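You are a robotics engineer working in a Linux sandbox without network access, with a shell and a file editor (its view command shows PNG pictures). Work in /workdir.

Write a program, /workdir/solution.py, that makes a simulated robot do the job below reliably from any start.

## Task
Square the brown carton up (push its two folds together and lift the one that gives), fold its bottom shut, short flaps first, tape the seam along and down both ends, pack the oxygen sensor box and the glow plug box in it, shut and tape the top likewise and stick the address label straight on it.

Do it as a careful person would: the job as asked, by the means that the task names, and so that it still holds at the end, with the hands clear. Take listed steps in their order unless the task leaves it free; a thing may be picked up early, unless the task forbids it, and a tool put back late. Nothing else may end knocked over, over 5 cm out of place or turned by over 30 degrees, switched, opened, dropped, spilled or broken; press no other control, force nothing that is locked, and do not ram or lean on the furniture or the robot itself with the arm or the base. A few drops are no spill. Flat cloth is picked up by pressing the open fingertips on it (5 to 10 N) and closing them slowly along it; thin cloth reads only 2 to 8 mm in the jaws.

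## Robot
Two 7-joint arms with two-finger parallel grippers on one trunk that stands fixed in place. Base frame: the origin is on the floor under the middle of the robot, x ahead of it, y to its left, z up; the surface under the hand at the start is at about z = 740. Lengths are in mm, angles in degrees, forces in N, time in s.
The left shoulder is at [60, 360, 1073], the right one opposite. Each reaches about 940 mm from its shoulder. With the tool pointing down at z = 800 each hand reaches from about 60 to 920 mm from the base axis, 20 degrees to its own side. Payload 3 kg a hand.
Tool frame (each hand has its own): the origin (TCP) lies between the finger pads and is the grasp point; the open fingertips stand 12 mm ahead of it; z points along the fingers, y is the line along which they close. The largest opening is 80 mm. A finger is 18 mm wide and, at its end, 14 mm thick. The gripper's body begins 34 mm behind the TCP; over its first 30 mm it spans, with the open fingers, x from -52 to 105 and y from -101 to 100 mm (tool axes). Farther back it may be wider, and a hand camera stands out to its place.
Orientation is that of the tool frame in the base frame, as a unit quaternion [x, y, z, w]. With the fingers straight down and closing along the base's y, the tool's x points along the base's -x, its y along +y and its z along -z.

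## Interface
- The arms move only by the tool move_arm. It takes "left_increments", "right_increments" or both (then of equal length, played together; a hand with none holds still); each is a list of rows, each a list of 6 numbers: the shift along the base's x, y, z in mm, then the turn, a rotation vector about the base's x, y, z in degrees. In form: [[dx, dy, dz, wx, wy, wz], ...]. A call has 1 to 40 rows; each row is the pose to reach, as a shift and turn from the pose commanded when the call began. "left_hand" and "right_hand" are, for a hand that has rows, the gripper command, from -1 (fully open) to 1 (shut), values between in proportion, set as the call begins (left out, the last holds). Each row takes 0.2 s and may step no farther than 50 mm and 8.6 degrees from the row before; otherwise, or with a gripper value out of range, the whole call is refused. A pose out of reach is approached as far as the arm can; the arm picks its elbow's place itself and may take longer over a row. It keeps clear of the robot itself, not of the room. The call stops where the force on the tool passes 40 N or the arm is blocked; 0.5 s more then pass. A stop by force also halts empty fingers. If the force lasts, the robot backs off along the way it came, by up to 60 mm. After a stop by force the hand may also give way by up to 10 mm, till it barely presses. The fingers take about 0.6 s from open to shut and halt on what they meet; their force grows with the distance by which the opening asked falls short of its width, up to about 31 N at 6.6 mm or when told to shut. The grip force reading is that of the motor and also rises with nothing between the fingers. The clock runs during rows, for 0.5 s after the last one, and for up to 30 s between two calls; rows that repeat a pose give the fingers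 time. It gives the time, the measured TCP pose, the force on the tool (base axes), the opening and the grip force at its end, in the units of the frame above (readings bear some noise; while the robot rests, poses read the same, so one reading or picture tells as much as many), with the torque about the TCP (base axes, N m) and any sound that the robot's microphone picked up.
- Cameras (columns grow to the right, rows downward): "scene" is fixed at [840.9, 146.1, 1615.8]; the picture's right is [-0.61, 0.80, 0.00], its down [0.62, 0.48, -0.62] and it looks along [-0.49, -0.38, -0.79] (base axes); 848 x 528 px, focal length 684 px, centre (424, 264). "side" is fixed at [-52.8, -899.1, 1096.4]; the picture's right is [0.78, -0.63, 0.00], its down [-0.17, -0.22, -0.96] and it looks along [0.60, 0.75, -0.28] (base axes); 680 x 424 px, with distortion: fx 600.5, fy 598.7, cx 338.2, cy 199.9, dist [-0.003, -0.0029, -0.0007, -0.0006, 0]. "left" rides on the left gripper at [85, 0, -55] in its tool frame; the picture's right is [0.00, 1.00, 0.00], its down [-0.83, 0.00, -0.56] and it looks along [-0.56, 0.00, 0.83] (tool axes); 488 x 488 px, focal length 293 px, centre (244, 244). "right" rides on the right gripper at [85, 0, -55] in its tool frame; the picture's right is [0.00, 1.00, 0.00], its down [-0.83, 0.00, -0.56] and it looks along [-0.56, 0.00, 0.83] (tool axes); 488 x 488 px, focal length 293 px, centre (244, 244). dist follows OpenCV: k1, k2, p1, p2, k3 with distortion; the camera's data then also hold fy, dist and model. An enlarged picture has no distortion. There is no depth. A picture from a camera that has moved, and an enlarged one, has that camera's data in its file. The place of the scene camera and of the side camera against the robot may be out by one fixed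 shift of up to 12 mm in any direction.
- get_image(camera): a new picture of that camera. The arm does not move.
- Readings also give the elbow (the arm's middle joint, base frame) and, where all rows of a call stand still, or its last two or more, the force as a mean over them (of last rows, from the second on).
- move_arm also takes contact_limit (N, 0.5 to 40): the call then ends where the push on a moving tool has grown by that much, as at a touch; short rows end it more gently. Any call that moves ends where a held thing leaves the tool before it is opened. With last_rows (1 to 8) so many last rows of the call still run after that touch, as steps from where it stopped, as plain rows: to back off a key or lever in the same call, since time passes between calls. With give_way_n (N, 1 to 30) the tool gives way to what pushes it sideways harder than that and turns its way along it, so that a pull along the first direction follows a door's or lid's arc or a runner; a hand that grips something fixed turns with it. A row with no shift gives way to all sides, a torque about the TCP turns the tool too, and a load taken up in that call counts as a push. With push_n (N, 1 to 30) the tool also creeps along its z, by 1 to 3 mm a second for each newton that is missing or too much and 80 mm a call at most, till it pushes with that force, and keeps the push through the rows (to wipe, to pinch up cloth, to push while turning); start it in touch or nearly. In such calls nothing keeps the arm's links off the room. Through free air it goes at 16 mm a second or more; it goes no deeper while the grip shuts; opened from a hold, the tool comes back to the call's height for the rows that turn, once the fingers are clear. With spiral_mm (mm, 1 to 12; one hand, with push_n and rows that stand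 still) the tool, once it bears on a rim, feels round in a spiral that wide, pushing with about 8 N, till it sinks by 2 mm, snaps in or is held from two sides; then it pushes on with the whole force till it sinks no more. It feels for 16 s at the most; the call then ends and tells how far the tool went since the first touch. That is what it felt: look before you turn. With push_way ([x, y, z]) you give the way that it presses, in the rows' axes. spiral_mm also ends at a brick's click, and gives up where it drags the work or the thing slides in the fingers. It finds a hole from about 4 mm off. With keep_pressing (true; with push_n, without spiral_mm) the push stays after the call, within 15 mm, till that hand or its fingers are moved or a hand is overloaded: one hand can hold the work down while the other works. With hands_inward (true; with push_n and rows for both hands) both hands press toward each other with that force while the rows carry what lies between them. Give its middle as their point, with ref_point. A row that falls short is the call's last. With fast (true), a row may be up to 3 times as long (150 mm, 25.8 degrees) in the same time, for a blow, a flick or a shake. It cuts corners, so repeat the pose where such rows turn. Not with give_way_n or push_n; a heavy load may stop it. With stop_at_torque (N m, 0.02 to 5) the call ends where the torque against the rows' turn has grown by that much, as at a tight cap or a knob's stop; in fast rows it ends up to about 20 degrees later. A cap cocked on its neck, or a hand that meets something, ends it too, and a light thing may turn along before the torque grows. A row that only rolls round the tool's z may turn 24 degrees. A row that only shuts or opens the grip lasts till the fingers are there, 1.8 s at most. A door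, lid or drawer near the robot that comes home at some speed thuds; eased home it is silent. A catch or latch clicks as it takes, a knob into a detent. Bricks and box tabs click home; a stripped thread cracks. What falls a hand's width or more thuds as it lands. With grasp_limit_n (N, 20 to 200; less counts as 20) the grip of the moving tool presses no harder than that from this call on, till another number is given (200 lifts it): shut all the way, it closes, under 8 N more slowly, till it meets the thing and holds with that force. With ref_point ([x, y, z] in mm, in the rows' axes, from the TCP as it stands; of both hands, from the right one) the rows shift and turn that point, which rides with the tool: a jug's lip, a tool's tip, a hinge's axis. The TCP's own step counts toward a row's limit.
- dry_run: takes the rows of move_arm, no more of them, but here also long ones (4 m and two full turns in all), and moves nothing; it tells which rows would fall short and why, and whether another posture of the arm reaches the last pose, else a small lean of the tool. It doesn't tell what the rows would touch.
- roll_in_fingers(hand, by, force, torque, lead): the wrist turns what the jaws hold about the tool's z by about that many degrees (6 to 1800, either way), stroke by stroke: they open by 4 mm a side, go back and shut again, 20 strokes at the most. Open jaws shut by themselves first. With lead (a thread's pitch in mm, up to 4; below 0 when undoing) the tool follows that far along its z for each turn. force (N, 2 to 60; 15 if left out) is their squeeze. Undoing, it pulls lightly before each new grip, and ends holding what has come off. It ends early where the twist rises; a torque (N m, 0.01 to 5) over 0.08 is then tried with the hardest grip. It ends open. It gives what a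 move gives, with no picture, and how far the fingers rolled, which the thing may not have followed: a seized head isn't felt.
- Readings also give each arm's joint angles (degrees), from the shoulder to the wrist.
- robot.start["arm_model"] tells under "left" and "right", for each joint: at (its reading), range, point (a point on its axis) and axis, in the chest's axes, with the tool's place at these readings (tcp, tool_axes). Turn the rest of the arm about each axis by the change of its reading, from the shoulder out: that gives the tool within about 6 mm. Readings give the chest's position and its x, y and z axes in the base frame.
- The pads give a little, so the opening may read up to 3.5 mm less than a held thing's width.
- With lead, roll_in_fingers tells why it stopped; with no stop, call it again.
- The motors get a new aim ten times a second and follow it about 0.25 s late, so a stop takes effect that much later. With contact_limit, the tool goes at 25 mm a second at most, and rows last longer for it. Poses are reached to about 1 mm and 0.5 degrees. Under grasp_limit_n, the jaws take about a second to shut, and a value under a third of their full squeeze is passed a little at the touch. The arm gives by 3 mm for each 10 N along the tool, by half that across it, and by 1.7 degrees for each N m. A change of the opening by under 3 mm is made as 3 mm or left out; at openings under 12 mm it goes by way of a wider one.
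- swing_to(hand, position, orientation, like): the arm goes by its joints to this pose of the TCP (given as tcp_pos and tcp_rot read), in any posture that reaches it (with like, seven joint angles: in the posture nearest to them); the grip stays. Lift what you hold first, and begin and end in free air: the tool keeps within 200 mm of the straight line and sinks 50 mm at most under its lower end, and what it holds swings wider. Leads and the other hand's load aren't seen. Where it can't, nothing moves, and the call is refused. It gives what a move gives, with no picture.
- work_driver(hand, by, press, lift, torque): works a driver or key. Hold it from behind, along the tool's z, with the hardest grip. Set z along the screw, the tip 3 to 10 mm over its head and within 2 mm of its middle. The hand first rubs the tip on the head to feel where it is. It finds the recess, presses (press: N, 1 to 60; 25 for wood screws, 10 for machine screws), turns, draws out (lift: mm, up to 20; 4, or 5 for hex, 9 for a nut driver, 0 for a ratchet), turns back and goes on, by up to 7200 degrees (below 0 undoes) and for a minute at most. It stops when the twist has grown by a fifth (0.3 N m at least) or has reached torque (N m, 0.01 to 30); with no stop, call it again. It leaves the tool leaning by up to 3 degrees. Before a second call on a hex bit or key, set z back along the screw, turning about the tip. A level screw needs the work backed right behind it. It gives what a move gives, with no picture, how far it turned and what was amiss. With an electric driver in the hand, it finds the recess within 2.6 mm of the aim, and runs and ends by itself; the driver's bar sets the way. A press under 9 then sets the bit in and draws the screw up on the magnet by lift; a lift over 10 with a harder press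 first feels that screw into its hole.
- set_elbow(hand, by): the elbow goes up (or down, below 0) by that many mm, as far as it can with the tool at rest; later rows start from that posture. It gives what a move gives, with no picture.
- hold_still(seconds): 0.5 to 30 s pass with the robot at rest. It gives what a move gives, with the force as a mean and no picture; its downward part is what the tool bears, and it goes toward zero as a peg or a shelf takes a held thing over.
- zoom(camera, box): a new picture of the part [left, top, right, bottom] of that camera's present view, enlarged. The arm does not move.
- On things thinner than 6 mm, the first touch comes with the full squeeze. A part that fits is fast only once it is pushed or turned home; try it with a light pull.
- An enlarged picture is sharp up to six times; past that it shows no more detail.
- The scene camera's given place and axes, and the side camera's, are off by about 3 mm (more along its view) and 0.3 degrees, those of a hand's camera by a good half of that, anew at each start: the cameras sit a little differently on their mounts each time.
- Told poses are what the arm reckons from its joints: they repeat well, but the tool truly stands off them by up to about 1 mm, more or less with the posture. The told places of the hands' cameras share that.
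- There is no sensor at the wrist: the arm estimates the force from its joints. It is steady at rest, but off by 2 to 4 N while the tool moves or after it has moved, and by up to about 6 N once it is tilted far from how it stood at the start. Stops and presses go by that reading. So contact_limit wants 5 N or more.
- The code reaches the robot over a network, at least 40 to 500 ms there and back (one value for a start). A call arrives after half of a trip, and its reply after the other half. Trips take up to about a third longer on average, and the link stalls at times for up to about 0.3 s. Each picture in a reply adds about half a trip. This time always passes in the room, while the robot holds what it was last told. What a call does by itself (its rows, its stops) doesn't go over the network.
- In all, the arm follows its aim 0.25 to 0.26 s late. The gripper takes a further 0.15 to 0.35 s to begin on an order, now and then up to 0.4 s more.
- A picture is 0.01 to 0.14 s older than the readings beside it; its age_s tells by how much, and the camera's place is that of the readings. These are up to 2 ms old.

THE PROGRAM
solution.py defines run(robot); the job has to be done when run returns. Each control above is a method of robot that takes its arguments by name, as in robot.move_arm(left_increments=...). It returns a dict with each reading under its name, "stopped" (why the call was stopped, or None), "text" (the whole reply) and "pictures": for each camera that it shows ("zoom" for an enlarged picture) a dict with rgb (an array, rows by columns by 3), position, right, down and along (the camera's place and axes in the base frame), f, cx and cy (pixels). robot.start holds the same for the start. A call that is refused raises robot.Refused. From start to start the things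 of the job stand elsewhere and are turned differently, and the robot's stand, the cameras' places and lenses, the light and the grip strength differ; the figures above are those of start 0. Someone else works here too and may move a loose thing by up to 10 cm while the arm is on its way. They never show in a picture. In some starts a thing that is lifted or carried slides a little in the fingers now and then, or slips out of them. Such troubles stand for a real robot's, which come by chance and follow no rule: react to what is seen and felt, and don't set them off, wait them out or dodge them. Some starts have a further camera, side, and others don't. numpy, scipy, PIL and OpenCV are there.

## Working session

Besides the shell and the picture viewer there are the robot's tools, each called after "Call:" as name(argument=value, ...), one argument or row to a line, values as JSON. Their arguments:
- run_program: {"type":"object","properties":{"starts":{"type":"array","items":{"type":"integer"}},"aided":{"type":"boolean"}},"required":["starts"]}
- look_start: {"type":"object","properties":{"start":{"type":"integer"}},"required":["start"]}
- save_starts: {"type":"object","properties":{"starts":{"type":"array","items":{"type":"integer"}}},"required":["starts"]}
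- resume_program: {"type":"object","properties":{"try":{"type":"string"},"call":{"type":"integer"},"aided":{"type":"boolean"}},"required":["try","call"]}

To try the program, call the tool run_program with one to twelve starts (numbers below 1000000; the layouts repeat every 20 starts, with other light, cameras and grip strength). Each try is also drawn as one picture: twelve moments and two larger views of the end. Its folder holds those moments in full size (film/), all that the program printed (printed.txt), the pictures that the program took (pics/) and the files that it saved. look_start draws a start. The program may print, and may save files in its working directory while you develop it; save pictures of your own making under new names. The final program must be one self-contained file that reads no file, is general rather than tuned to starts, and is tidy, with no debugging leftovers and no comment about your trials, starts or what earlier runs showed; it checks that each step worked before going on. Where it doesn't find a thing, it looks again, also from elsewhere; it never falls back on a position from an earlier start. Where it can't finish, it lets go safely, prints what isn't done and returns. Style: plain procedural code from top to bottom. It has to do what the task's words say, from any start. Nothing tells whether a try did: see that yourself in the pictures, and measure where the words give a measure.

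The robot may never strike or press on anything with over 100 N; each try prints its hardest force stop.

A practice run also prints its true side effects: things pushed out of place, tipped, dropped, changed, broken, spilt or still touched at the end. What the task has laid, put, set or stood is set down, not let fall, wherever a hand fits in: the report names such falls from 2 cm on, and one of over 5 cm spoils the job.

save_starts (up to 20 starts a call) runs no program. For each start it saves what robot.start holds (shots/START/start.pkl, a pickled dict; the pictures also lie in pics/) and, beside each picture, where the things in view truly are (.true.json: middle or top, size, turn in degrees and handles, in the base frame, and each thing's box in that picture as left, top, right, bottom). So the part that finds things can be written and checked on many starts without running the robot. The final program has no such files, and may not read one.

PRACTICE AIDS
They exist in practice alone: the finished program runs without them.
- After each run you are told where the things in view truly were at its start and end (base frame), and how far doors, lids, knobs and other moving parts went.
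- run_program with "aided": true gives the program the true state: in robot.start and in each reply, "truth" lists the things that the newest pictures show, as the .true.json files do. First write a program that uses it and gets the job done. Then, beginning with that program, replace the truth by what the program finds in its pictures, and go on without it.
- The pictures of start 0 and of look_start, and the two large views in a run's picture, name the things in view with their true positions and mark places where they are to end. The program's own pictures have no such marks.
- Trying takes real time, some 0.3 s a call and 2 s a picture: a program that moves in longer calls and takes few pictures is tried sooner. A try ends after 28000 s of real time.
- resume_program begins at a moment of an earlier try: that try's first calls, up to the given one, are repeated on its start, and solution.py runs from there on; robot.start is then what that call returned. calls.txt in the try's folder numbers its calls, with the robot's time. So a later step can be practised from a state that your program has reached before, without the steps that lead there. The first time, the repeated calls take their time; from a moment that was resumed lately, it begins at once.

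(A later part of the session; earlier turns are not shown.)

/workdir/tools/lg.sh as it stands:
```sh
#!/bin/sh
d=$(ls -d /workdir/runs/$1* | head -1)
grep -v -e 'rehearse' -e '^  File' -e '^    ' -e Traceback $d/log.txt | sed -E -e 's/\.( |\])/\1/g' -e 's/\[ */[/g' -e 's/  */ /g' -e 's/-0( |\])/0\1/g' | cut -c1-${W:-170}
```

```bash
cd /workdir && cat src/1_core.py src/2_arms.py
```

```text
"""Erect, tape, pack, shut and label a carton with two arms.

Poses are 4 x 4 matrices in the base frame (mm). Each two-handed stroke is laid out in the
carton's own frame; a model of the arms then picks the place on the table where it fits.
"""
import itertools

import cv2
import numpy as np
from scipy.optimize import minimize
from scipy.spatial.transform import Rotation

X, Y, Z = np.eye(3)
HANDS = ('left', 'right')
SIDE = {'left': 1, 'right': -1}
TABLE = 740.0
GIVE = 0.28       # mm by which an arm yields to each newton

bot = {}      # the robot, its last reply, the poses commanded and the sounds heard
world = {}    # where things were last seen


class Trouble(Exception):
    """A step did not go as it should."""


# ------------------------------------------------------------------ geometry
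def sin(degrees):
    return np.sin(np.radians(degrees))


def cos(degrees):
    return np.cos(np.radians(degrees))


def unit(v):
    return np.asarray(v, float) / np.linalg.norm(v)


def shift(v):
    T = np.eye(4)
    T[:3, 3] = v
    return T


def turn(axis, degrees):
    T = np.eye(4)
    T[:3, :3] = Rotation.from_rotvec(np.radians(degrees) * np.asarray(axis, float)).as_matrix()
    return T


def place(x, y, azimuth, height=0.0):
    return shift((x, y, TABLE + height)) @ turn(Z, azimuth)


def tool(at, fingers, camera):
    """The tool pose at a point, with the fingers one way and the camera's side toward another."""
    T = shift(at)
    T[:3, 2] = unit(fingers)
    T[:3, 1] = unit(np.cross(fingers, camera))
    T[:3, 0] = np.cross(T[:3, 1], T[:3, 2])
    return T


def raised(T, by):
    return shift(Z * by) @ T


def azimuth(T):
    return np.degrees(np.arctan2(T[..., 1, 0], T[..., 0, 0]))


def apply(T, points):
    return points @ np.swapaxes(T[..., :3, :3], -1, -2) + T[..., None, :3, 3]


def twist(a, b):
    """The turn from pose a to pose b, as a rotation vector in degrees."""
    return np.degrees(Rotation.from_matrix(b[..., :3, :3] @ np.swapaxes(a[..., :3, :3], -1, -2)).as_rotvec())


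def blend(a, b, part):
    T = np.array(a)
    T[..., :3, :3] = Rotation.from_rotvec(np.radians(twist(a, b)) * part).as_matrix() @ a[..., :3, :3]
    T[..., :3, 3] += (b[..., :3, 3] - a[..., :3, 3]) * part
    return T


def filled(path, step, swivel):
    """The path with poses put in between; each of its entries is a stack of poses."""
    rows = [path[0]]
    for a, b in zip(path, path[1:]):
        way = np.linalg.norm(b[..., :3, 3] - a[..., :3, 3], axis=-1).max()
        count = int(np.ceil(max(1, way / step, np.linalg.norm(twist(a, b), axis=-1).max() / swivel)))
        rows += [blend(a, b, k / count) for k in range(1, count + 1)]
    return rows


# ------------------------------------------------------------------ moving
def call(control, **arguments):
    reply = getattr(bot['robot'], control)(**arguments)
    if 'left_tcp_pos' in reply:
        bot['reply'] = reply
    for line in reply.get('text', '').splitlines():
        if line.startswith('heard:'):
            bot['heard'] += line[6:].replace(',', ' ').split()
    return reply


def reading(hand, name):
    return np.array(bot['reply'][hand + '_' + name], float)


def measured(hand):
    T = shift(reading(hand, 'tcp_pos'))
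    T[:3, :3] = Rotation.from_quat(reading(hand, 'tcp_rot')).as_matrix()
    return T


def move(paths, speed=50.0, swivel=25.0, opening=None, **options):
    """Take the hands through their poses together, at no more than speed mm/s and swivel degrees/s."""
    hands = list(paths)
    keys = np.stack([[bot[h], *np.reshape(paths[h], (-1, 4, 4))] for h in hands], axis=1)
    rows = filled(keys, speed / 5, swivel / 5)[1:]
    size = min(40, int(850 / swivel))
    for first in range(0, len(rows), size):
        part = np.array(rows[first:first + size])
        for i, h in enumerate(hands):
            options[h + '_increments'] = np.hstack([part[:, i, :3, 3] - bot[h][:3, 3], twist(bot[h], part[:, i])]).round(3).tolist()
            if opening is not None:
                options[h + '_hand'] = 1 - opening / 40
        reply = call('move_arm', **options)
        short = 'out of reach' in reply['text']
        for i, h in enumerate(hands):
            bot[h] = measured(h) if reply['stopped'] or short or 'push_n' in options else part[-1, i]
            if 'push_n' in options and not reply['stopped']:
                bot[h][:3, 3] += np.array(options.get('push_way', bot[h][:3, 2])) * options['push_n'] * GIVE
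        if reply['stopped'] and 'as much as was asked' in reply['stopped']:
            return True
        if reply['stopped'] or short:
            raise Trouble(reply['stopped'] or 'a pose was out of reach')
    return False


def stroke(frame, paths, rows=slice(None), **options):
    """Play some of the poses of a stroke that is laid out in a frame."""
    return move({h: frame @ np.array(p)[rows] for h, p in paths.items()}, **options)


def nudge(hands, way, **options):
    return move({h: shift(way) @ bot[h] for h in hands}, **options)


def jaws(hands, opening, **options):
    move({h: [bot[h]] * 4 for h in hands}, opening=opening, **options)


# ------------------------------------------------------------------ a model of the arms
# Balls (x, y, z, radius) that cover a hand in its tool frame; the first four are its fingers.
HAND = np.array([(0, y, z, r) for y, z, r in ((-27, 2, 10), (27, 2, 10), (-33, -20, 12), (33, -20, 12))]
                + [(0, y, -52, 18) for y in range(-84, 85, 24)] + [(0, y, -76, 25) for y in range(-76, 77, 38)]
                + [(-39, 0, -60, 15), (-39, 0, -72, 15), (100, 0, -67, 19), (65, 0, -80, 14), (0, 0, -135, 48),
                   (15, 68, -132, 27), (15, -68, -132, 27), (0, 0, -195, 52), (0, 0, -235, 54)], float)
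NO_LOAD = np.zeros((0, 4))
USUAL_JOINTS = np.array([0, 0, 0, 120, 0, 60, -45.0])
REST = np.array([-20, -20, 0, 120, 0, 80, -20.0])


def load_arms(start):
    chest, axes = np.array(start['chest position']), np.array(start['chest axes']).T
    for h in HANDS:
        model = start['arm_model'][h]
        axis = np.array([unit(axes @ a) for a in model['axis']])
        tip = shift(chest + axes @ model['tcp'])
        tip[:3, :3] = Rotation.from_matrix(axes @ np.array(model['tool_axes']).T).as_matrix()
        bot[h, 'arm'] = dict(at=np.array(model['at']), range=np.array(model['range']).T, axis=axis, tip=tip,
                             point=np.array(model['point']) @ axes.T + chest, cross=np.array([np.cross(np.eye(3), a) for a in axis]))


def forward(hand, joints):
    """Tool poses, joint points and joint axes for rows of joint angles."""
    arm = bot[hand, 'arm']
    angle = (joints - arm['at'])[..., None, None]
    turns = np.eye(3) + sin(angle) * arm['cross'] + (1 - cos(angle)) * (arm['cross'] @ arm['cross'])
    T = np.tile(np.eye(4), (len(joints), 1, 1))
    points, axes = np.zeros((2, len(joints), 7, 3))
    for i in range(7):
        points[:, i], axes[:, i] = T[:, :3, :3] @ arm['point'][i] + T[:, :3, 3], T[:, :3, :3] @ arm['axis'][i]
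        T[:, :3, :3] = T[:, :3, :3] @ turns[:, i]
        T[:, :3, 3] = points[:, i] - T[:, :3, :3] @ arm['point'][i]
    return T @ arm['tip'], points, axes


def inverse(hand, joints, goals, rounds):
    """The least joint motion toward the goals, and by how many mm they are still missed."""
    for i in range(rounds + 1):
        T, points, axes = forward(hand, joints)
        M = goals[:, :3, :3] @ np.swapaxes(T[:, :3, :3], 1, 2)
        spin = (M - np.swapaxes(M, 1, 2))[:, [2, 0, 1], [1, 2, 0]] / 2
        size = np.linalg.norm(spin, axis=1) + 1e-9
        spin *= (np.arctan2(size, (np.trace(M, axis1=1, axis2=2) - 1) / 2) / size)[:, None]
        error = np.hstack([(goals[:, :3, 3] - T[:, :3, 3]) / 1000, spin])
        if i == rounds:
            return joints, np.linalg.norm(error * [1000, 1000, 1000, 200, 200, 200], axis=1)
        J = np.concatenate([np.cross(axes, T[:, None, :3, 3] - points) / 1000, axes], axis=2)
        change = np.degrees(J @ np.linalg.solve(np.swapaxes(J, 1, 2) @ J + 1e-5 * np.eye(6), error[..., None]))[..., 0]
        change *= np.minimum(1, 30 / (np.abs(change).max(axis=1, keepdims=True) + 1e-9))
        joints = np.clip(joints + change, *bot[hand, 'arm']['range'])


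def balls(hand, joints, load=NO_LOAD):
    """Balls that cover hand, load and arm (the six last are its fixed stand), for joint angles of any shape."""
    T, P, A = forward(hand, joints.reshape(-1, 7))
    ahead = A[:, 4] * np.sign(np.sum(A[:, 4] * (P[:, 4] - P[:, 3]), axis=1, keepdims=True))
    links = [(P[:, 4] - ahead * d + A[:, 5] * s, r) for d, s, r in
             ((0, 0, 58), (0, 70, 58), (65, 90, 34), (120, 82, 32), (175, 50, 48), (230, 0, 60), (310, 0, 60))]
    links += [(P[:, 3] + A[:, 3] * s, 62) for s in (-55, 55)] + [(P[:, 0] + (P[:, 2] - P[:, 0]) * t, 62) for t in (0.85, 0.6)]
    links += [(P[:, 0] + (P[:, 2] - P[:, 0]) * 0.35, 62)] + [(P[:, 1] + A[:, 1] * s, 62) for s in (-70, 70)]
    links += [(P[:, 0] - Z * d, 75) for d in (0, 100, 200)]
    held = np.vstack([HAND, load])
    middles = np.concatenate([apply(T, held[:, :3]), np.stack([c for c, r in links], axis=1)], axis=1)
    radii = np.r_[held[:, 3], [r for c, r in links]]
    return middles.reshape(*joints.shape[:-1], -1, 3), radii


def gap(a, b):
    """The least distance between two sets of balls."""
    square = (a[0] ** 2).sum(-1)[..., :, None] + (b[0] ** 2).sum(-1)[..., None, :] - 2 * a[0] @ np.swapaxes(b[0], -1, -2)
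    return (np.sqrt(np.maximum(square, 0)) - a[1][:, None] - b[1]).min(axis=(-1, -2))


def clearance(middles, radii, ignore=()):
    """The least distance of balls from the things that stand on the table."""
    least = np.full(middles.shape[:-2], 1000.0)
    for name, blocks in world['blocks'].items():
        for T, half in blocks if name not in ignore else ():
            out = np.abs((middles - T[:3, 3]) @ T[:3, :3]) - half
            distance = np.linalg.norm(np.maximum(out, 0), axis=-1) + np.minimum(out.max(axis=-1), 0)
            least = np.minimum(least, (distance - radii).min(axis=-1))
    return least


def lack(have, want):
    """A cost that is nil where there is as much room as wanted, and 10 where there is none."""
    return 10 * (np.maximum(want - have, 0) / want) ** 2


def other(hand):
    return HANDS[1 - HANDS.index(hand)]


def arm_now(hand):
    return balls(hand, reading(hand, 'joint angles'), bot[hand, 'load'])


def follow(hand, rows, seeds, ignore=('carton',), load=NO_LOAD, beside=None):
    """For each column of rows of tool poses: the cost of the best posture that follows it, and its joint angles."""
    count = rows.shape[1]
    spread = np.random.default_rng(0).uniform(-1, 1, (seeds, 7)) * [50, 20, 50, 20, 110, 30, 0]
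    spread[:2] = 0
    spread[:, 6] = np.resize([-75, 75], seeds)
    joints = np.tile(USUAL_JOINTS + spread, (count, 1))
    joints[:, 0] += np.repeat(np.degrees(np.arctan2(360 - rows[0, :, 1, 3] * SIDE[hand], rows[0, :, 0, 3])), seeds)
    goals = np.repeat(rows, seeds, axis=1)
    joints, miss = inverse(hand, joints, goals[0], 18)
    track = [joints]
    for goal in goals[1:]:
        joints, missed = inverse(hand, joints, goal, 3)
        miss = np.maximum(miss, missed)
        track.append(joints)
    track = np.array(track)
    low, high = bot[hand, 'arm']['range']
    cost = 10 * np.maximum(miss - 1, 0) + lack(np.minimum(track - low, high - track).min(axis=(0, 2)), 10)
    cost += np.maximum(np.abs(np.diff(track, axis=0, prepend=track[:1])).max(axis=(0, 2)) - 25, 0) / 2
    cost += np.abs(track[..., [0, 2]]).max(axis=(0, 2)) / 100
    alive = cost < 100
    if alive.any():
        middles, radii = balls(hand, track[:, alive], load)
        moving = middles[..., :-6, :], radii[:-6]
        stand = arm_now(other(hand))
        cost[alive] += lack(clearance(*moving, ignore).min(axis=0), 15)
        cost[alive] += lack((middles[..., 4:len(HAND), 2] - radii[4:len(HAND)]).min(axis=(0, 2)) - TABLE, 15)
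        cost[alive] += lack((middles[..., -17:-8, 2] - radii[-17:-8]).min(axis=(0, 2)) - TABLE, 50)
        cost[alive] += lack(gap(moving, (stand[0][-6:], stand[1][-6:])).min(axis=0), 30)
        cost[alive] += lack(gap((middles[..., :-15, :], radii[:-15]), (middles[..., -6:, :], radii[-6:])).min(axis=0), 30)
        if beside is not None:
            cost[alive] += lack(gap(moving, (np.repeat(beside[0], seeds, axis=1)[:, alive], beside[1])).min(axis=0) + 5, 20)
    best = np.arange(count) * seeds + cost.reshape(count, seeds).argmin(axis=1)
    return cost[best], track[:, best]


def rehearse(paths, seeds=4, loads={}, **options):
    """The cost of playing paths together, and the joint angles. A path's entries are poses or stacks of alternatives."""
    hands = list(paths)
    keys = np.concatenate([np.reshape(paths[h], (len(paths[h]), -1, 4, 4)) for h in hands], axis=1)
    rows = np.split(np.array(filled(keys, 70, 16)), len(hands), axis=1)
    total, tracks, beside = 0, {}, None
    for h, own in zip(hands, rows):
        cost, tracks[h] = follow(h, own, seeds, load=loads.get(h, NO_LOAD), beside=beside, **options)
        total = total + cost
        beside = balls(h, tracks[h], loads.get(h, NO_LOAD))
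    return total, tracks


def at(frames, paths):
    """A stroke put into each of several frames."""
    return {h: np.asarray(frames) @ np.array(p)[:, None] for h, p in paths.items()}


def easiest(options, lay_out, **how):
    """The one of several options whose stroke the arms play most easily."""
    strokes = [lay_out(option) for option in options]
    cost = rehearse({h: np.stack([s[h] for s in strokes], axis=1) for h in strokes[0]}, **how)[0]
    return options[int(cost.argmin())]


# ------------------------------------------------------------------ going from one stroke to the next
def swing(hand, joints):
    T = forward(hand, joints[None])[0][0]
    reply = call('swing_to', hand=hand, position=T[:3, 3].tolist(), like=joints.tolist(),
                 orientation=Rotation.from_matrix(T[:3, :3]).as_quat().tolist())
    bot[hand] = measured(hand)
    if reply['stopped']:
        raise Trouble(reply['stopped'])


def room_on_way(legs):
    """The least room that swings by the joints, one after the other, leave to the things and the other arm."""
    now = {h: reading(h, 'joint angles') for h in HANDS}
    least = []
    for hand, joints in legs:
        middles, radii = balls(hand, np.linspace(now[hand], joints, 20), bot[hand, 'load'])
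        moving = middles[:, :-6], radii[:-6]
        room = np.minimum(clearance(*moving), gap(moving, balls(other(hand), now[other(hand)], bot[other(hand), 'load'])) + 20)
        least.append(np.minimum(room, (moving[0][..., 2] - moving[1]).min(axis=1) - TABLE)[1:].min())
        now[hand] = joints
    return min(least)


def travel(goals):
    """Swing the arms to postures, directly where there is room, else by way of their rest."""
    direct = [[(h, goals[h]) for h in order] for order in itertools.permutations(goals)]
    detours = [[(h, REST) for h in first] + legs
               for first in (['left'], ['right'], HANDS, HANDS[::-1]) for legs in direct]
    routes = [legs for legs in direct + detours if all(h in goals or not bot[h, 'busy'] for h, joints in legs)]
    refusal = None
    for attempt in range(4):
        legs = routes.pop(int(np.argmax([min(room_on_way(legs), 35) for legs in routes])))
        try:
            for hand, joints in legs:
                if np.abs(joints - reading(hand, 'joint angles')).max() > 1:
                    swing(hand, joints)
            return
        except bot['robot'].Refused as error:
            refusal = error
            if not routes:
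                break
    raise Trouble('no way for the arm: %s' % refusal)


def rest(*hands):
    travel({h: REST for h in hands})


def take_up(frame, paths, **how):
    """Bring the hands to the start of a stroke, in postures that can play all of it."""
    cost, tracks = rehearse(at([frame], paths), seeds=40, **how)
    if cost[0] > 60:
        raise Trouble('the arms have no room for this')
    goals = {h: track[0, 0] for h, track in tracks.items()}
    for h in HANDS:
        if h not in goals and not bot[h, 'busy'] and gap(balls(other(h), tracks[other(h)]), arm_now(h)).min() < 60:
            goals[h] = REST
    travel(goals)
    stroke(frame, paths, slice(1), speed=100)
```

```bash
cd /workdir && cat src/3_strokes.py
```

```text
# ------------------------------------------------------------------ the carton and the strokes that work it
# The carton's frame lies in the middle of its walls, x along the seam and z toward the end that is worked on.
BOARD = 3.5
LENGTH, WIDTH, FLAP = 240.0, 170.0, 86.0
HALF = np.array([LENGTH / 2 + BOARD, WIDTH / 2 + BOARD, 52.3])     # outside, when shut
SHORT_HINGE = np.array([(LENGTH + BOARD) / 2, 0, 46.0])
LONG_HINGE = np.array([0, (WIDTH + BOARD) / 2, 50.0])
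RIM = 137.0                                                       # the height of open flaps
OPEN = np.array([HALF[0], HALF[1], RIM])
TIP, PAD = 12.0, 14.0                                             # a finger's reach past the TCP and its thickness

# The tape gun's frame lies in the middle of its outline, x toward the nose and z along the roll's axle.
ROLLER, ROLLER_RADIUS = np.array([141.5, -50.5, 0]), 12.0
ROLL, ROLL_RADIUS = np.array([36.0, 9.0, 0]), 53.5
GUN_HALF_HEIGHT = 29.0
GUN = np.array([(x, -16.5, 0, 16) for x in range(-140, -20, 25)] + [(105, -35, -10, 24), (141.5, -50.5, 14, 13), (141.5, -50.5, -14, 13)]
               + [(36 + 26 * cos(a), 9 + 26 * sin(a), 0, 33) for a in range(0, 360, 60)], float)

LABEL_LENGTH, LABEL_WIDTH, FEEDER_HEIGHT = 114.0, 76.0, 75.0


def corners(low, high):
    return np.array(list(itertools.product(*zip(low, high))), float)


def paired(rows):
    """Paths for both hands from rows of (left, right) poses."""
    return dict(zip(HANDS, map(list, zip(*rows))))


def flat_press():
    """Fingertips down on the flat carton. A lying carton's frame is under the wall that stays down, x toward the left fold."""
    return {h: [tool((115 * SIDE[h] - WIDTH / 2, 0, z + TIP), -Z, X * SIDE[h]) for z in (200, 60, 16)] for h in HANDS}


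def drift(angle):
    """How far the carton is pushed to the right as it opens, which keeps its left wall off the left hand."""
    return np.interp(angle, [15, 55, 90], [0, 30, 100])


def fold_poses(angle, squeeze):
    """Fingers at the two folds of a carton opened by an angle.

    The left wall rises against the back of the left hand; at last the right hand leans over till its back lies on the top."""
    fold = LENGTH / 2 - drift(angle)
    left = turn(Y, np.interp(angle, [60, 100], [0, 18])) @ tool((0, 0, TIP), -Z, X)
    left = raised(left, 2 - apply(left, np.array([[9, 0, TIP]]))[0, 2])
    back = apply(left, np.array([(-9, 0, TIP), (-52, 0, -46), (-52, 0, -81)]))
    wall = (np.maximum(back[:, 2] - BOARD, 0) * -cos(angle) + BOARD) / sin(angle)
    reach = max(BOARD * sin(angle) - back[0, 0], *(wall - back[:, 0])[1:])
    lean = np.interp(angle, [25, 70, 100], [0, 30, 48])
    out, down = np.array([-cos(lean), 0, sin(lean)]), np.array([-sin(lean), 0, -cos(lean)])
    corner = np.array([fold - LENGTH - WIDTH * cos(angle), 0, BOARD + WIDTH * sin(angle)])
    skin = BOARD * max(sin(angle - lean), sin(lean)) - squeeze
    return shift(X * (fold + reach - squeeze)) @ left, tool(corner + down * (7.4 - TIP) + out * (skin + 9), down, out)


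def squaring(angle=2):
    """Down beside the folds, squeeze, and lift the right fold until the walls stand."""
    angles = [angle] + [a for a in (5, 8, 14, *range(20, 101, 10)) if a > angle + 2]
    rows = [[raised(T, z) for T in fold_poses(angle, -7)] for z in (200, 70, 0)]
    return paired(rows + [fold_poses(a, np.interp(a, [8, 20, 40], [6, 3, 0.7])) for a in angles])


def overbending():
    """Board springs back, so the walls are pushed on well past square and eased back."""
    there = [fold_poses(a, 0.7)[1] for a in (100, 109, 118, 127, 136)]
    back = [shift(X * (drift(a) - drift(90))) @ fold_poses(a, -2.5)[1] for a in (130, 120, 110, 100, 90, 80)]
    return {'right': there + back + [shift(way) @ back[-1] for way in ((-30, 0, 50), (-50, 0, 150))]}


def trimming(angle):
    """Fingertips on the top of the lying carton draw it over the wall below."""
    top = WIDTH + 2 * BOARD + TIP
    return {'right': [tool((x, 0, top + up), -Z, -X) for x, up in ((-40, 120), (-40, 25), (-40, -1.5), (WIDTH * cos(angle) - 40, -1.5),
                                                                   (WIDTH * cos(angle) - 40, 25), (-40, 120))]}


def tips_on_walls(axis, spot, camera, clear):
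    """Flat fingertips on two opposite walls, or that far clear of them."""
    return [tool(spot + axis * side * (HALF @ axis + TIP + clear), -axis * side, camera) for side in (1, -1)]


def carried(start, end, lift, outline, count=6):
    """Frames from start to end that keep the lowest corner of the outline just over the table."""
    frames = [blend(start, end, part) for part in np.linspace(0, 1, count)]
    floor = apply(start, outline)[:, 2].min()
    return [raised(T, floor + lift - apply(T, outline)[:, 2].min()) for T in frames] + [end]


def rolling(start, end, axis, spot, camera, outline):
    """Squeeze two walls between the fingertips, roll the carton from start to end in the air and let go."""
    def hold(frame, clear, up=0):
        return [raised(frame @ T, up) for T in tips_on_walls(axis, spot, camera, clear)]
    rows = [hold(start, 35, 200), hold(start, 20), hold(start, 4), hold(start, -3.5)]
    rows += [hold(frame, -3.5) for frame in carried(start, end, 12, outline)]
    return paired(rows + [hold(end, 8), hold(end, 15, 70), hold(end, 40, 220)])


def standing_up(start, end):
    """From lying on a long wall to standing bottom up."""
    lying = start @ shift(Z * HALF[1]) @ turn(X, -90)
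    return rolling(lying, end @ shift(Z * RIM), X, np.array([0, -55, 10]), Z - Y, corners(-OPEN, OPEN))


def on_end(frame):
    return frame @ shift(Z * HALF[0]) @ turn(Y, 90)


def turning_on_end(start, end):
    """From standing bottom up to standing on a short wall, the open top toward the robot."""
    return rolling(start @ shift(Z * RIM), on_end(end), Y, np.array([-45, 0, 0]), Z - X, corners(-OPEN, HALF))


def carrying(start, end, flap, offset, spread):
    """Pinch the two long flaps, carry the carton from start to end and bend the flaps outward by spread."""
    def hold(frame, up=0, out=0):
        return [frame @ tool((offset * s, flap * s * (LONG_HINGE[1] + out), RIM - 14 + up), -Z, X * s * offset) for s in (1, -1)]
    rows = [hold(start, 120), hold(start, 45), hold(start), hold(start, 10), hold(blend(start, end, 0.5), 10), hold(end, 10), hold(end)]
    return paired(rows + [hold(end, 0, spread), hold(end, 0, spread / 3), hold(end, 120, spread / 3)])


def flap_point(hinge, outward, angle, radius):
    """A point on the outer face of a flap that is folded in by an angle."""
    return hinge + (Z * cos(angle) - outward * sin(angle)) * radius + (outward * cos(angle) + Z * sin(angle)) * BOARD / 2


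def short_flap_folding(camera):
    """One finger of each open hand takes a short flap far past flat, so that it springs back to flat."""
    def poses(angle, radius, up=0):
        reach = 40 + (PAD if angle <= 90 else 0)
        return [tool(flap_point(SHORT_HINGE * (s, 1, 1), X * s, angle, radius) + (reach * s, -33 * camera, TIP + up), -Z, Y * camera)
                for s in (1, -1)]
    rows = [poses(-14, 62, 140), poses(-14, 62, 45)] + [poses(a, 62) for a in (-14, 0, 15, 30, 45, 60, 75, 90)]
    rows += [poses(a, r) for a, r in ((105, 46), (120, 42), (135, 39), (150, 38), (162, 38), (140, 40), (115, 40), (91, 40))]
    return paired(rows + [poses(91, 40, 40), poses(91, 40, 200)])


def long_flap_folding():
    def poses(angle, up=0):
        lean = np.interp(angle, [0, 90], [8, 25])
        both = []
        for s in (1, -1):
            T = tool((0, 0, 0), -Z * cos(lean) - Y * s * sin(lean), Y * s)
            face = Y * s * cos(angle) + Z * sin(angle)
            edges = apply(T, np.array([(-9, 0, TIP), (9, 0, TIP)]))
            point = flap_point(LONG_HINGE * (1, s, 1), Y * s, angle, 56) + (25 * s, 0, up)
            both.append(shift(point - edges[0] + face * max(0, (edges[0] - edges[1]) @ face)) @ T)
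        return both
    rows = [poses(-32, 140), poses(-32, 55)] + [poses(a) for a in (-32, -15, 0, 15, 30, 45, 60, 75, 90, 70, 50, 30)]
    return paired(rows + [poses(10, 130)])


def gun_grip(lean=10.0, along=-45.0):
    """The tool pose in the gun's frame, with the hand leaning toward the end of the handle."""
    return shift((along, -16.5, 3)) @ turn(Y, -lean) @ tool((0, 0, 0), -Z, -X)


def gun_load(grip):
    return np.column_stack([apply(np.linalg.inv(grip), GUN[:, :3]), GUN[:, 3]])


def gun_at(x, height, lean):
    """The gun in the carton's frame: its roller over the seam at x, the handle leaning the way it goes, toward -x."""
    return shift((x, 0, HALF[2] + height)) @ tool((0, 0, 0), -Y, X * sin(lean) - Z * cos(lean)) @ shift(-ROLLER)


def holding(x, height, y=0.0):
    """The fingertips on both long flaps, astride the seam."""
    return tool((x, y, HALF[2] + TIP + height), -Z, -X)


def taping(grip):
    """The main poses of laying the tape; the left hand holds the carton ahead of the gun, then behind it."""
    rows = [((-95, 110), (170, 100, 15)), ((-95, 0), (155, 20, 0)), ((-95, 0), (150, -50, -10)), ((-95, 0), (130, -50, -10)),
            ((-95, 0), (130, 9, -10)), ((-95, 0), (30, 9, 0)), ((-95, 30, 130), (30, 9, 0)), ((-20, 30, 220), (30, 9, 0)),
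            ((80, 30, 220), (-115, 9, 55)), ((80, 0), (-115, 9, 55)), ((80, 0), (-130, -55, 55)), ((80, 0), (-165, -70, 30)),
            ((80, 110), (-175, 60, 30))]
    return paired([(holding(*hold), gun_at(*gun) @ grip) for hold, gun in rows])


def righting(lean):
    """The left hand pinches the upper flap of the carton that stands on a short wall, and tips it onto its bottom."""
    start, end = on_end(np.eye(4)), shift((50, 0, HALF[2])) @ turn(Y, 180)
    grip = tool((-SHORT_HINGE[0], 0, -124), Z * cos(lean) - Y * sin(lean), Y)
    off = [grip @ shift((0, 0, -back)) for back in (40, 90)]
    tipping = [T @ grip for T in carried(start, end, 0, corners(-OPEN, HALF), 10)[:-1]]
    return {'left': [raised(start @ off[1], 40), start @ off[0]] + tipping + [end @ off[0], raised(end @ off[1], 60)]}


def picking(grip, hand):
    return {hand: [raised(grip, z) for z in (210, 70, 0)]}


def box_grip(size, off_middle):
    """The tool pose on a box, in a frame under its middle with x along it; the camera is toward +x."""
    return tool((-off_middle, 0, size[2] - 9), -Z, X)


def packing(size, floor, camera):
    """A box goes in across the seam; the hand with its camera only just fits between the long walls."""
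    return picking(tool((0, -33 * camera, floor + size[2] - 9), -Z, Y * camera), 'left')


def pitched(point, pitch):
    return tool(point, X * cos(pitch) - Z * sin(pitch), Y)


def peeling():
    """Taking the label by the end that sticks out, in a frame at that end with x along it."""
    points = (-50, 0, 160), (-32, 0, 40), (-30, 0, 0), (2, 0, 0), (8, 0, 20), (0, 0, 45), (-30, 0, 110), (-40, 0, 170)
    return {'left': [pitched(p, 47) for p in points]}


def labelling():
    """The free end goes down first, then the middle; the right hand holds the carton while the fingers peel off."""
    def back(pitch):
        return Z * sin(pitch) - X * cos(pitch)
    far = np.array([LABEL_LENGTH / 2, HALF[1] / 2, HALF[2]])
    rows = [pitched(far + back(rest) * 76 + back(pitch) * 33 + Z * up, pitch) for pitch, rest, up in
            ((47, 57, 120), (47, 57, 25), (47, 50, -1), (50, 35, -1), (55, 20, -1), (62, 0, 1))]
    rows += [shift(way) @ rows[-1] for way in ((-12, 0, -6), (-45, 0, -6), (-55, 0, 110))]
    steady = [tool((95, -62, HALF[2] + TIP + up), -Z, -Y) for up in [130, 20] + [-2] * 6 + [130]]
    return {'left': rows, 'right': steady}
```

```bash
cd /workdir && cat src/5_steps.py dev/harness.py tools/build.py tools/go.sh
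```

```text
# ------------------------------------------------------------------ choosing where to work
def rim_points(half, middle=(0, 0)):
    sides = np.linspace(-1, 1, 9)
    return np.array([(middle[0] + half[0] * a, middle[1] + half[1] * b, 30) for a in sides for b in sides if max(abs(a), abs(b)) == 1])


def best_place(azimuths, strokes, footprint, support, height=0.0):
    """The place near the carton where it stands free and the arms can play all the strokes, each given as (paths, loads)."""
    here = world['carton']
    grid = itertools.product(range(320, 721, 20), range(-380, 1, 25), azimuths)
    frames = np.array([here] + [place(*figures) for figures in grid])
    cost = np.linalg.norm(frames[:, :3, 3] - here[:3, 3], axis=1) / 150 + np.linalg.norm(twist(here, frames), axis=1) / 60
    cost[1:] += 1
    for T, room in ((frames, 25), (blend(np.broadcast_to(here, frames.shape), frames, 0.5), 10)):
        cost += lack(clearance(apply(T, footprint), 0, ('carton',)), room)
    feet = apply(frames, support)
    cost += lack((feet[..., 0] - world['edge'][0] - world['edge'][1] * feet[..., 1]).min(axis=1), 20)
    frames = frames @ shift(Z * height)
    for paths, loads in strokes:
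        for h, poses in at(frames, paths).items():
            held = np.vstack([HAND, loads.get(h, NO_LOAD)])
            alive = cost < 30
            cost[alive] += lack(clearance(apply(poses[:, alive], held[:, :3]), held[:, 3], ('carton',)).min(axis=0), 12) / 2
    for paths, loads in strokes:
        alive = np.argsort(cost)[:700]
        alive = alive[cost[alive] < cost[alive[0]] + 25]
        frames, cost = frames[alive], cost[alive] + rehearse(at(frames[alive], paths), loads=loads)[0]
    return frames[cost.argmin()] @ shift(-Z * height)


def apart(a, b):
    return np.linalg.norm(a[:3, 3] - b[:3, 3]) + 2 * np.linalg.norm(twist(a, b))


# ------------------------------------------------------------------ the steps
def find_lying(angle):
    frame, (angle,) = find_carton(lying_shape, [angle], [8], (20, 30) if angle < 8 else (42, 50))
    world['angle'] = angle
    return frame, angle


def find_standing(height, angles):
    return find_carton(lambda *a: standing_shape(height, a), angles, [12] * 4)


def first_look():
    views = survey()
    guesses = [(*(p[:2] + np.array([cos(a), sin(a)]) * WIDTH / 2), a) for p in patches(views, 'brown', 0, 30000) for a in range(10, 180, 20)]
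    if not guesses:
        raise Trouble('could not find the carton')
    note_carton(place(*fit_carton(views, lambda: lying_shape(2), guesses, ())[0]), lying_shape(2))
    world['angle'] = 2


def slide_flat(start, end):
    paths = flat_press()
    take_up(start, paths)
    stroke(start, paths, slice(1, 2), speed=150, opening=80)
    stroke(start, paths, slice(2, 3))
    nudge(HANDS, Z * -5, speed=10, push_n=7)
    nudge(HANDS, Z * 0, push_n=7)
    move({h: [end @ np.linalg.inv(start) @ bot[h]] for h in HANDS}, swivel=12, push_n=7)
    stroke(end, paths, slice(1, None, -1), speed=100)
    note_carton(end, lying_shape(2))


def open_walls(frame, angle):
    frame = frame @ shift(X * drift(angle))
    paths, further = squaring(angle), overbending()
    take_up(frame, paths)
    stroke(frame, paths, slice(1, 2), speed=150, opening=40)
    stroke(frame, paths, slice(2, 3), speed=40)
    stroke(frame, paths, slice(3, 4), speed=15)
    stroke(frame, paths, slice(4, None), speed=40)
    for _ in range(2):
        nudge(['right'], Z * 0, push_n=18, push_way=[0, 0, -1], keep_pressing=True)
    move({'left': [frame @ shift(way) @ paths['left'][-1] for way in ((20, 0, 10), (50, 0, 90), (130, 0, 240))]}, speed=100)
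    bot['right'] = frame @ further['right'][0]
    stroke(frame, further, slice(1, 5), speed=35, push_n=15, push_way=[0, 0, -1])
    call('hold_still', seconds=15 if angle < 8 else 30)
    stroke(frame, further, slice(5, -2), speed=20)
    stroke(frame, further, slice(-2, None), speed=100)
    note_carton(frame @ shift(-X * drift(90)), lying_shape(90))


def square_up():
    frame, angle = find_lying(world['angle'])
    if angle < 8:
        angle, squared = 2, shift(-X * drift(90))
        flat = rim_points(((LENGTH + WIDTH) / 2, RIM), (-WIDTH / 2, 0))
        strokes = [(squaring(), {}), (overbending(), {}), (standing_up(squared, squared), {})]
        goal = best_place(np.arange(67.5, 121, 7.5), strokes, flat, rim_points((LENGTH / 2, 70)))
        if apart(frame, goal) > 1:
            slide_flat(frame, goal)
            frame = find_lying(2)[0]
    if angle < 87:
        open_walls(frame, angle)
        frame, angle = find_lying(90)
    for _ in range(3):
        if 1.2 < abs(angle - 90) < 15:
            paths = trimming(angle)
            take_up(frame, paths)
            stroke(frame, paths, slice(1, 2), speed=120, opening=40)
            stroke(frame, paths, slice(2, 5), speed=15)
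            stroke(frame, paths, slice(5, None), speed=120)
            frame, angle = find_lying(90)
    if abs(angle - 90) > 3:
        raise Trouble('the walls stand at %.0f degrees' % angle)


def roll(paths):
    take_up(np.eye(4), paths)
    move({h: p[1] for h, p in paths.items()}, speed=80, opening=45)
    stroke(np.eye(4), paths, slice(2, 3))
    stroke(np.eye(4), paths, slice(3, 4), speed=15)
    stroke(np.eye(4), paths, slice(4, -4), speed=75, swivel=20)
    stroke(np.eye(4), paths, slice(-4, -2), speed=25)
    stroke(np.eye(4), paths, slice(-2, None), speed=100)


def stand_bottom_up():
    start = world['carton']
    end = best_place(np.arange(67.5, 121, 7.5), [(standing_up(np.eye(4), np.eye(4)), {})], rim_points(HALF), rim_points(HALF))
    roll(standing_up(start, end))
    note_carton(end, standing_shape(RIM, [0] * 4))
    find_standing(RIM, [0] * 4)


def carry(end, height, spread):
    up = shift(Z * height)
    def lay_out(option):
        return carrying(world['carton'] @ up, end @ up, *option, spread)
    paths = lay_out(easiest(list(itertools.product((1, -1), (62, -62))), lay_out))
    take_up(np.eye(4), paths)
    stroke(np.eye(4), paths, slice(1, 2), speed=120, opening=80)
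    stroke(np.eye(4), paths, slice(2, 3))
    jaws(HANDS, 0)
    if not all(1.5 < reading(h, 'opening') < 6 for h in HANDS):
        raise Trouble('a flap is not between the fingers')
    stroke(np.eye(4), paths, slice(3, 6), speed=60, swivel=20)
    stroke(np.eye(4), paths, slice(6, 7), speed=25)
    world['carton'] = end
    jaws(HANDS, 80)
    stroke(np.eye(4), paths, slice(7, 9))
    stroke(np.eye(4), paths, slice(9, None), speed=150)


def spread_long_flaps(height):
    """Bring the carton to where the short flaps can be folded, and bend the long ones out of the hands' way."""
    strokes = [(short_flap_folding(1), {}), (carrying(np.eye(4), np.eye(4), 1, 62, 68), {})]
    carry(best_place(np.arange(60, 121, 10), strokes, rim_points(HALF), rim_points(HALF), height), height, 68)
    find_standing(height, [0, 0, -10, -10])


def fold_short_flaps(height):
    frame = raised(world['carton'], height)
    paths = short_flap_folding(1)
    take_up(frame, paths)
    stroke(frame, paths, slice(1, 2), speed=120, opening=80)
    stroke(frame, paths, slice(2, 10))
    stroke(frame, paths, slice(10, 15), speed=20)
    stroke(frame, paths, slice(15, -1))
    stroke(frame, paths, slice(-1, None), speed=150)
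    angles = find_standing(height, [88, 88, -10, -10])[1]
    if min(angles[:2]) < 60:
        raise Trouble('a short flap did not stay down')


def fold_long_flaps(height):
    grip = gun_grip()
    strokes = [(taping(grip), {'right': gun_load(grip)}), (long_flap_folding(), {})]
    if height == RIM:
        strokes.append((turning_on_end(shift(-Z * RIM), shift(-Z * RIM)), {}))
    else:
        strokes.append((labelling(), {}))
    carry(best_place(np.arange(-10, 51, 5), strokes, rim_points(HALF), rim_points(HALF), height), height, 0)
    frame = raised(world['carton'], height)
    paths = long_flap_folding()
    take_up(frame, paths)
    stroke(frame, paths, slice(1, 2), speed=120, opening=80)
    stroke(frame, paths, slice(2, -1))
    stroke(frame, paths, slice(-1, None), speed=150)
    angles = find_standing(height, [88, 88, 50, 50])[1]
    if min(angles[2:]) < 30:
        raise Trouble('a long flap did not stay down')


STEPS = [('find the things', first_look),
         ('square the carton', square_up),
         ('stand it bottom up', stand_bottom_up),
         ('spread the long bottom flaps', lambda: spread_long_flaps(RIM)),
         ('fold the short bottom flaps', lambda: fold_short_flaps(RIM)),
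         ('fold the long bottom flaps', lambda: fold_long_flaps(RIM))]


def begin(robot):
    bot.update(robot=robot, reply=robot.start, heard=[])
    world.update(blocks={}, packed=[])
    load_arms(robot.start)
    for h in HANDS:
        bot[h], bot[h, 'load'], bot[h, 'busy'] = measured(h), NO_LOAD, False


# ---- development harness
import pickle, time, base64, traceback
np.set_printoptions(precision=1, suppress=True, linewidth=200)
DEV = dict(calls=0, truth={})
class Proxy:
    def __init__(s, r): s.r = r; s.start = r.start; s.Refused = r.Refused
    def __getattr__(s, n):
        def f(**k):
            DEV['calls'] += 1
            r = getattr(s.r, n)(**k)
            for x in r.get('truth') or []: DEV['truth'][x['name']] = x
            skip = ('stops so far', 't:', 'left_', 'right_', 'chest', 'left joints allow', 'right joints allow', 'hardest press')
            e = [l[:150] for l in r['text'].split('\n') if l and not l.startswith(skip)] if n in ('move_arm', 'swing_to') else []
            if n in ('move_arm', 'swing_to'):
                log('  #%d %s L%s F%s o%.0f R%s F%s o%.0f %s' % (DEV['calls'], n[:5], np.round(r['left_tcp_pos']), np.round(r['left_force']), r['left_opening'], np.round(r['right_tcp_pos']), np.round(r['right_force']), r['right_opening'], e or ''), near(r), short_truth() if VERBOSE else '')
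            return r
        return f
def log(*a):
    with open('log.txt', 'a') as f: print(*a, file=f)
def say(*a):
    log(*a); print(*a)
def joints_text():
    return ' '.join('%s=%.0f' % (''.join(w[0] for w in n.split()[2:]), x['now']) for n, x in sorted(DEV['truth'].items()) if 'now' in x)
def true_carton():
    t = DEV['truth']; w = [t.get('brown carton' + k) for k in ('', ' back wall')]
    if not all(w): return ''
    return 'true front %s yaw %s tilt %s mid %s' % (w[0]['centre'], w[0]['yaw'], w[0]['tilt'], (np.array(w[0]['centre']) + w[1]['centre']) / 2)
def wrap(name, after):
    inner = globals()[name]
    def f(*a, **k):
        t = time.process_time(); r = inner(*a, **k); after(r, time.process_time() - t, *a); return r
    globals()[name] = f
def fig(T): return None if T is None else np.r_[T[:2, 3], azimuth(T)]
wrap('fit', lambda r, t, *a: log('  fit', r[0], 'q%.2f %.1fs' % (r[1], t)))
wrap('find_carton', lambda r, t, *a: log(' carton', fig(r[0]), r[1], true_carton()))
wrap('best_place', lambda r, t, *a: log(' place', fig(r), '%.0fs' % t))
wrap('rehearse', lambda r, t, *a: log('  rehearse n%d best %.1f' % (len(r[0]), r[0].min())))
def after_survey(r, t):
    log(' edge', world['edge'])
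    for k, n in (('tape gun', 'red tape gun'), ('feeder', 'label feeder'), ('leaflet', 'leaflet'), *zip(BOXES, BOXES)):
        x = DEV['truth'].get(n, {}); log(' ', k, fig(world.get(k)), 'true', x.get('centre'), x.get('yaw'))
wrap('survey', after_survey)
def run(robot):
    if STATE:
        b, w, DEV['calls'] = pickle.loads(base64.b64decode(STATE)); bot.update(b); world.update(w); bot['robot'] = Proxy(robot)
        if 'left_tcp_pos' in robot.start: bot['reply'] = robot.start
    else: begin(Proxy(robot))
    for i, (name, step) in list(enumerate(STEPS))[FIRST:LAST]:
        b = {k: v for k, v in bot.items() if k != 'robot'}; b['reply'] = {k: v for k, v in b['reply'].items() if k not in ('pictures', 'truth')}
        pickle.dump((b, world, DEV['calls']), open('state%d.pkl' % i, 'wb'))
        log('STEP', i, name, 'call', DEV['calls'], 't', bot['reply']['t'])
        try:
            (attempt(step) if RETRY else step())
        except Exception as e:
            say('FAILED', i, name, repr(e)); log(traceback.format_exc()); return
    b = {k: v for k, v in bot.items() if k != 'robot'}; b['reply'] = {k: v for k, v in b['reply'].items() if k not in ('pictures', 'truth')}
    pickle.dump((b, world, DEV['calls']), open('state%d.pkl' % (i + 1), 'wb'))
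    say('DONE to', i, 'call', DEV['calls'])
def enter(robot):
    b, w, DEV['calls'] = pickle.loads(base64.b64decode(STATE)); bot.update(b); world.update(w); bot['robot'] = Proxy(robot)
    if 'left_tcp_pos' in robot.start: bot['reply'] = robot.start
    else: call('hold_still', seconds=0.5)
    for h in HANDS: bot[h] = measured(h)
def show(tag='', names=('lw',)):
    t = DEV['truth'].get('brown carton', {})
    log(tag, 'front', t.get('centre'), t.get('yaw'), 'tilt', t.get('tilt'), [w for w in joints_text().split() if w.split('=')[0] in names])
def zoom_at(cam, at, size, name):
    v = call('get_image', camera=cam)['pictures'][cam]; c = project(v, np.array(at, float)); r = size * v['f'] / ((at - v['position']) @ v['along']) / 2
    z = call('zoom', camera=cam, box=[int(max(0, c[0] - r)), int(max(0, c[1] - r)), int(min(v['rgb'].shape[1], c[0] + r)), int(min(v['rgb'].shape[0], c[1] + r))])
    cv2.imwrite(name + '.png', z['pictures']['zoom']['rgb'][..., ::-1])

def near(r):
    g = gap(*[balls(h, np.array(r[h + '_joint angles']), bot[h, 'load']) for h in HANDS])
    return 'gap%.0f' % g if g < 40 else ''
def short_truth():
    t = DEV['truth'].get('brown carton', {})
    text = '%s %s t%s ' % (np.array(t.get('centre', [])), t.get('yaw'), t.get('tilt')) + ' '.join(w for w in joints_text().split() if w[:2] not in ('bw', 'rw') and abs(float(w.split('=')[1])) > 1)
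    old, DEV['text'] = DEV.get('text'), text
    return '| ' + text if text != old else ''
"""build.py [from=RUN:STEP] [last=N] [retry=1] [verbose=1] [extra=file] | final"""
import sys,glob,base64,pickle,ast
o=dict(a.split('=') for a in sys.argv[1:] if '=' in a)
s=''.join(open(f).read() for f in sorted(glob.glob('/workdir/src/[0-9]*.py')))
if 'final' not in sys.argv:
    state,first='',0
    if 'from' in o:
        r,first=o['from'].split(':'); d=glob.glob('/workdir/runs/%s_*'%r)[0]
        raw=open('%s/state%s.pkl'%(d,first),'rb').read(); state=base64.b64encode(raw).decode()
        print('resume',d.split('/')[-1],'call',pickle.loads(raw)[2])
    s+='\nSTATE=%r\nFIRST,LAST,RETRY,VERBOSE=%s,%s,%s,%s\n'%(state,first,o.get('last',99),o.get('retry',0),o.get('verbose',0))+open('/workdir/dev/harness.py').read()
    if 'extra' in o: s+=open(o['extra']).read()
ast.parse(s); open('/workdir/solution.py','w').write(s)
#!/bin/sh
# shortened log of the newest run
d=$(ls -d /workdir/runs/* | tail -1); W=${W:-200} /workdir/tools/lg.sh $(basename $d) | grep -v -e 'swing.*o[0-9]* *$' -e '^ fit' | sed -E 's/move_ //'
```

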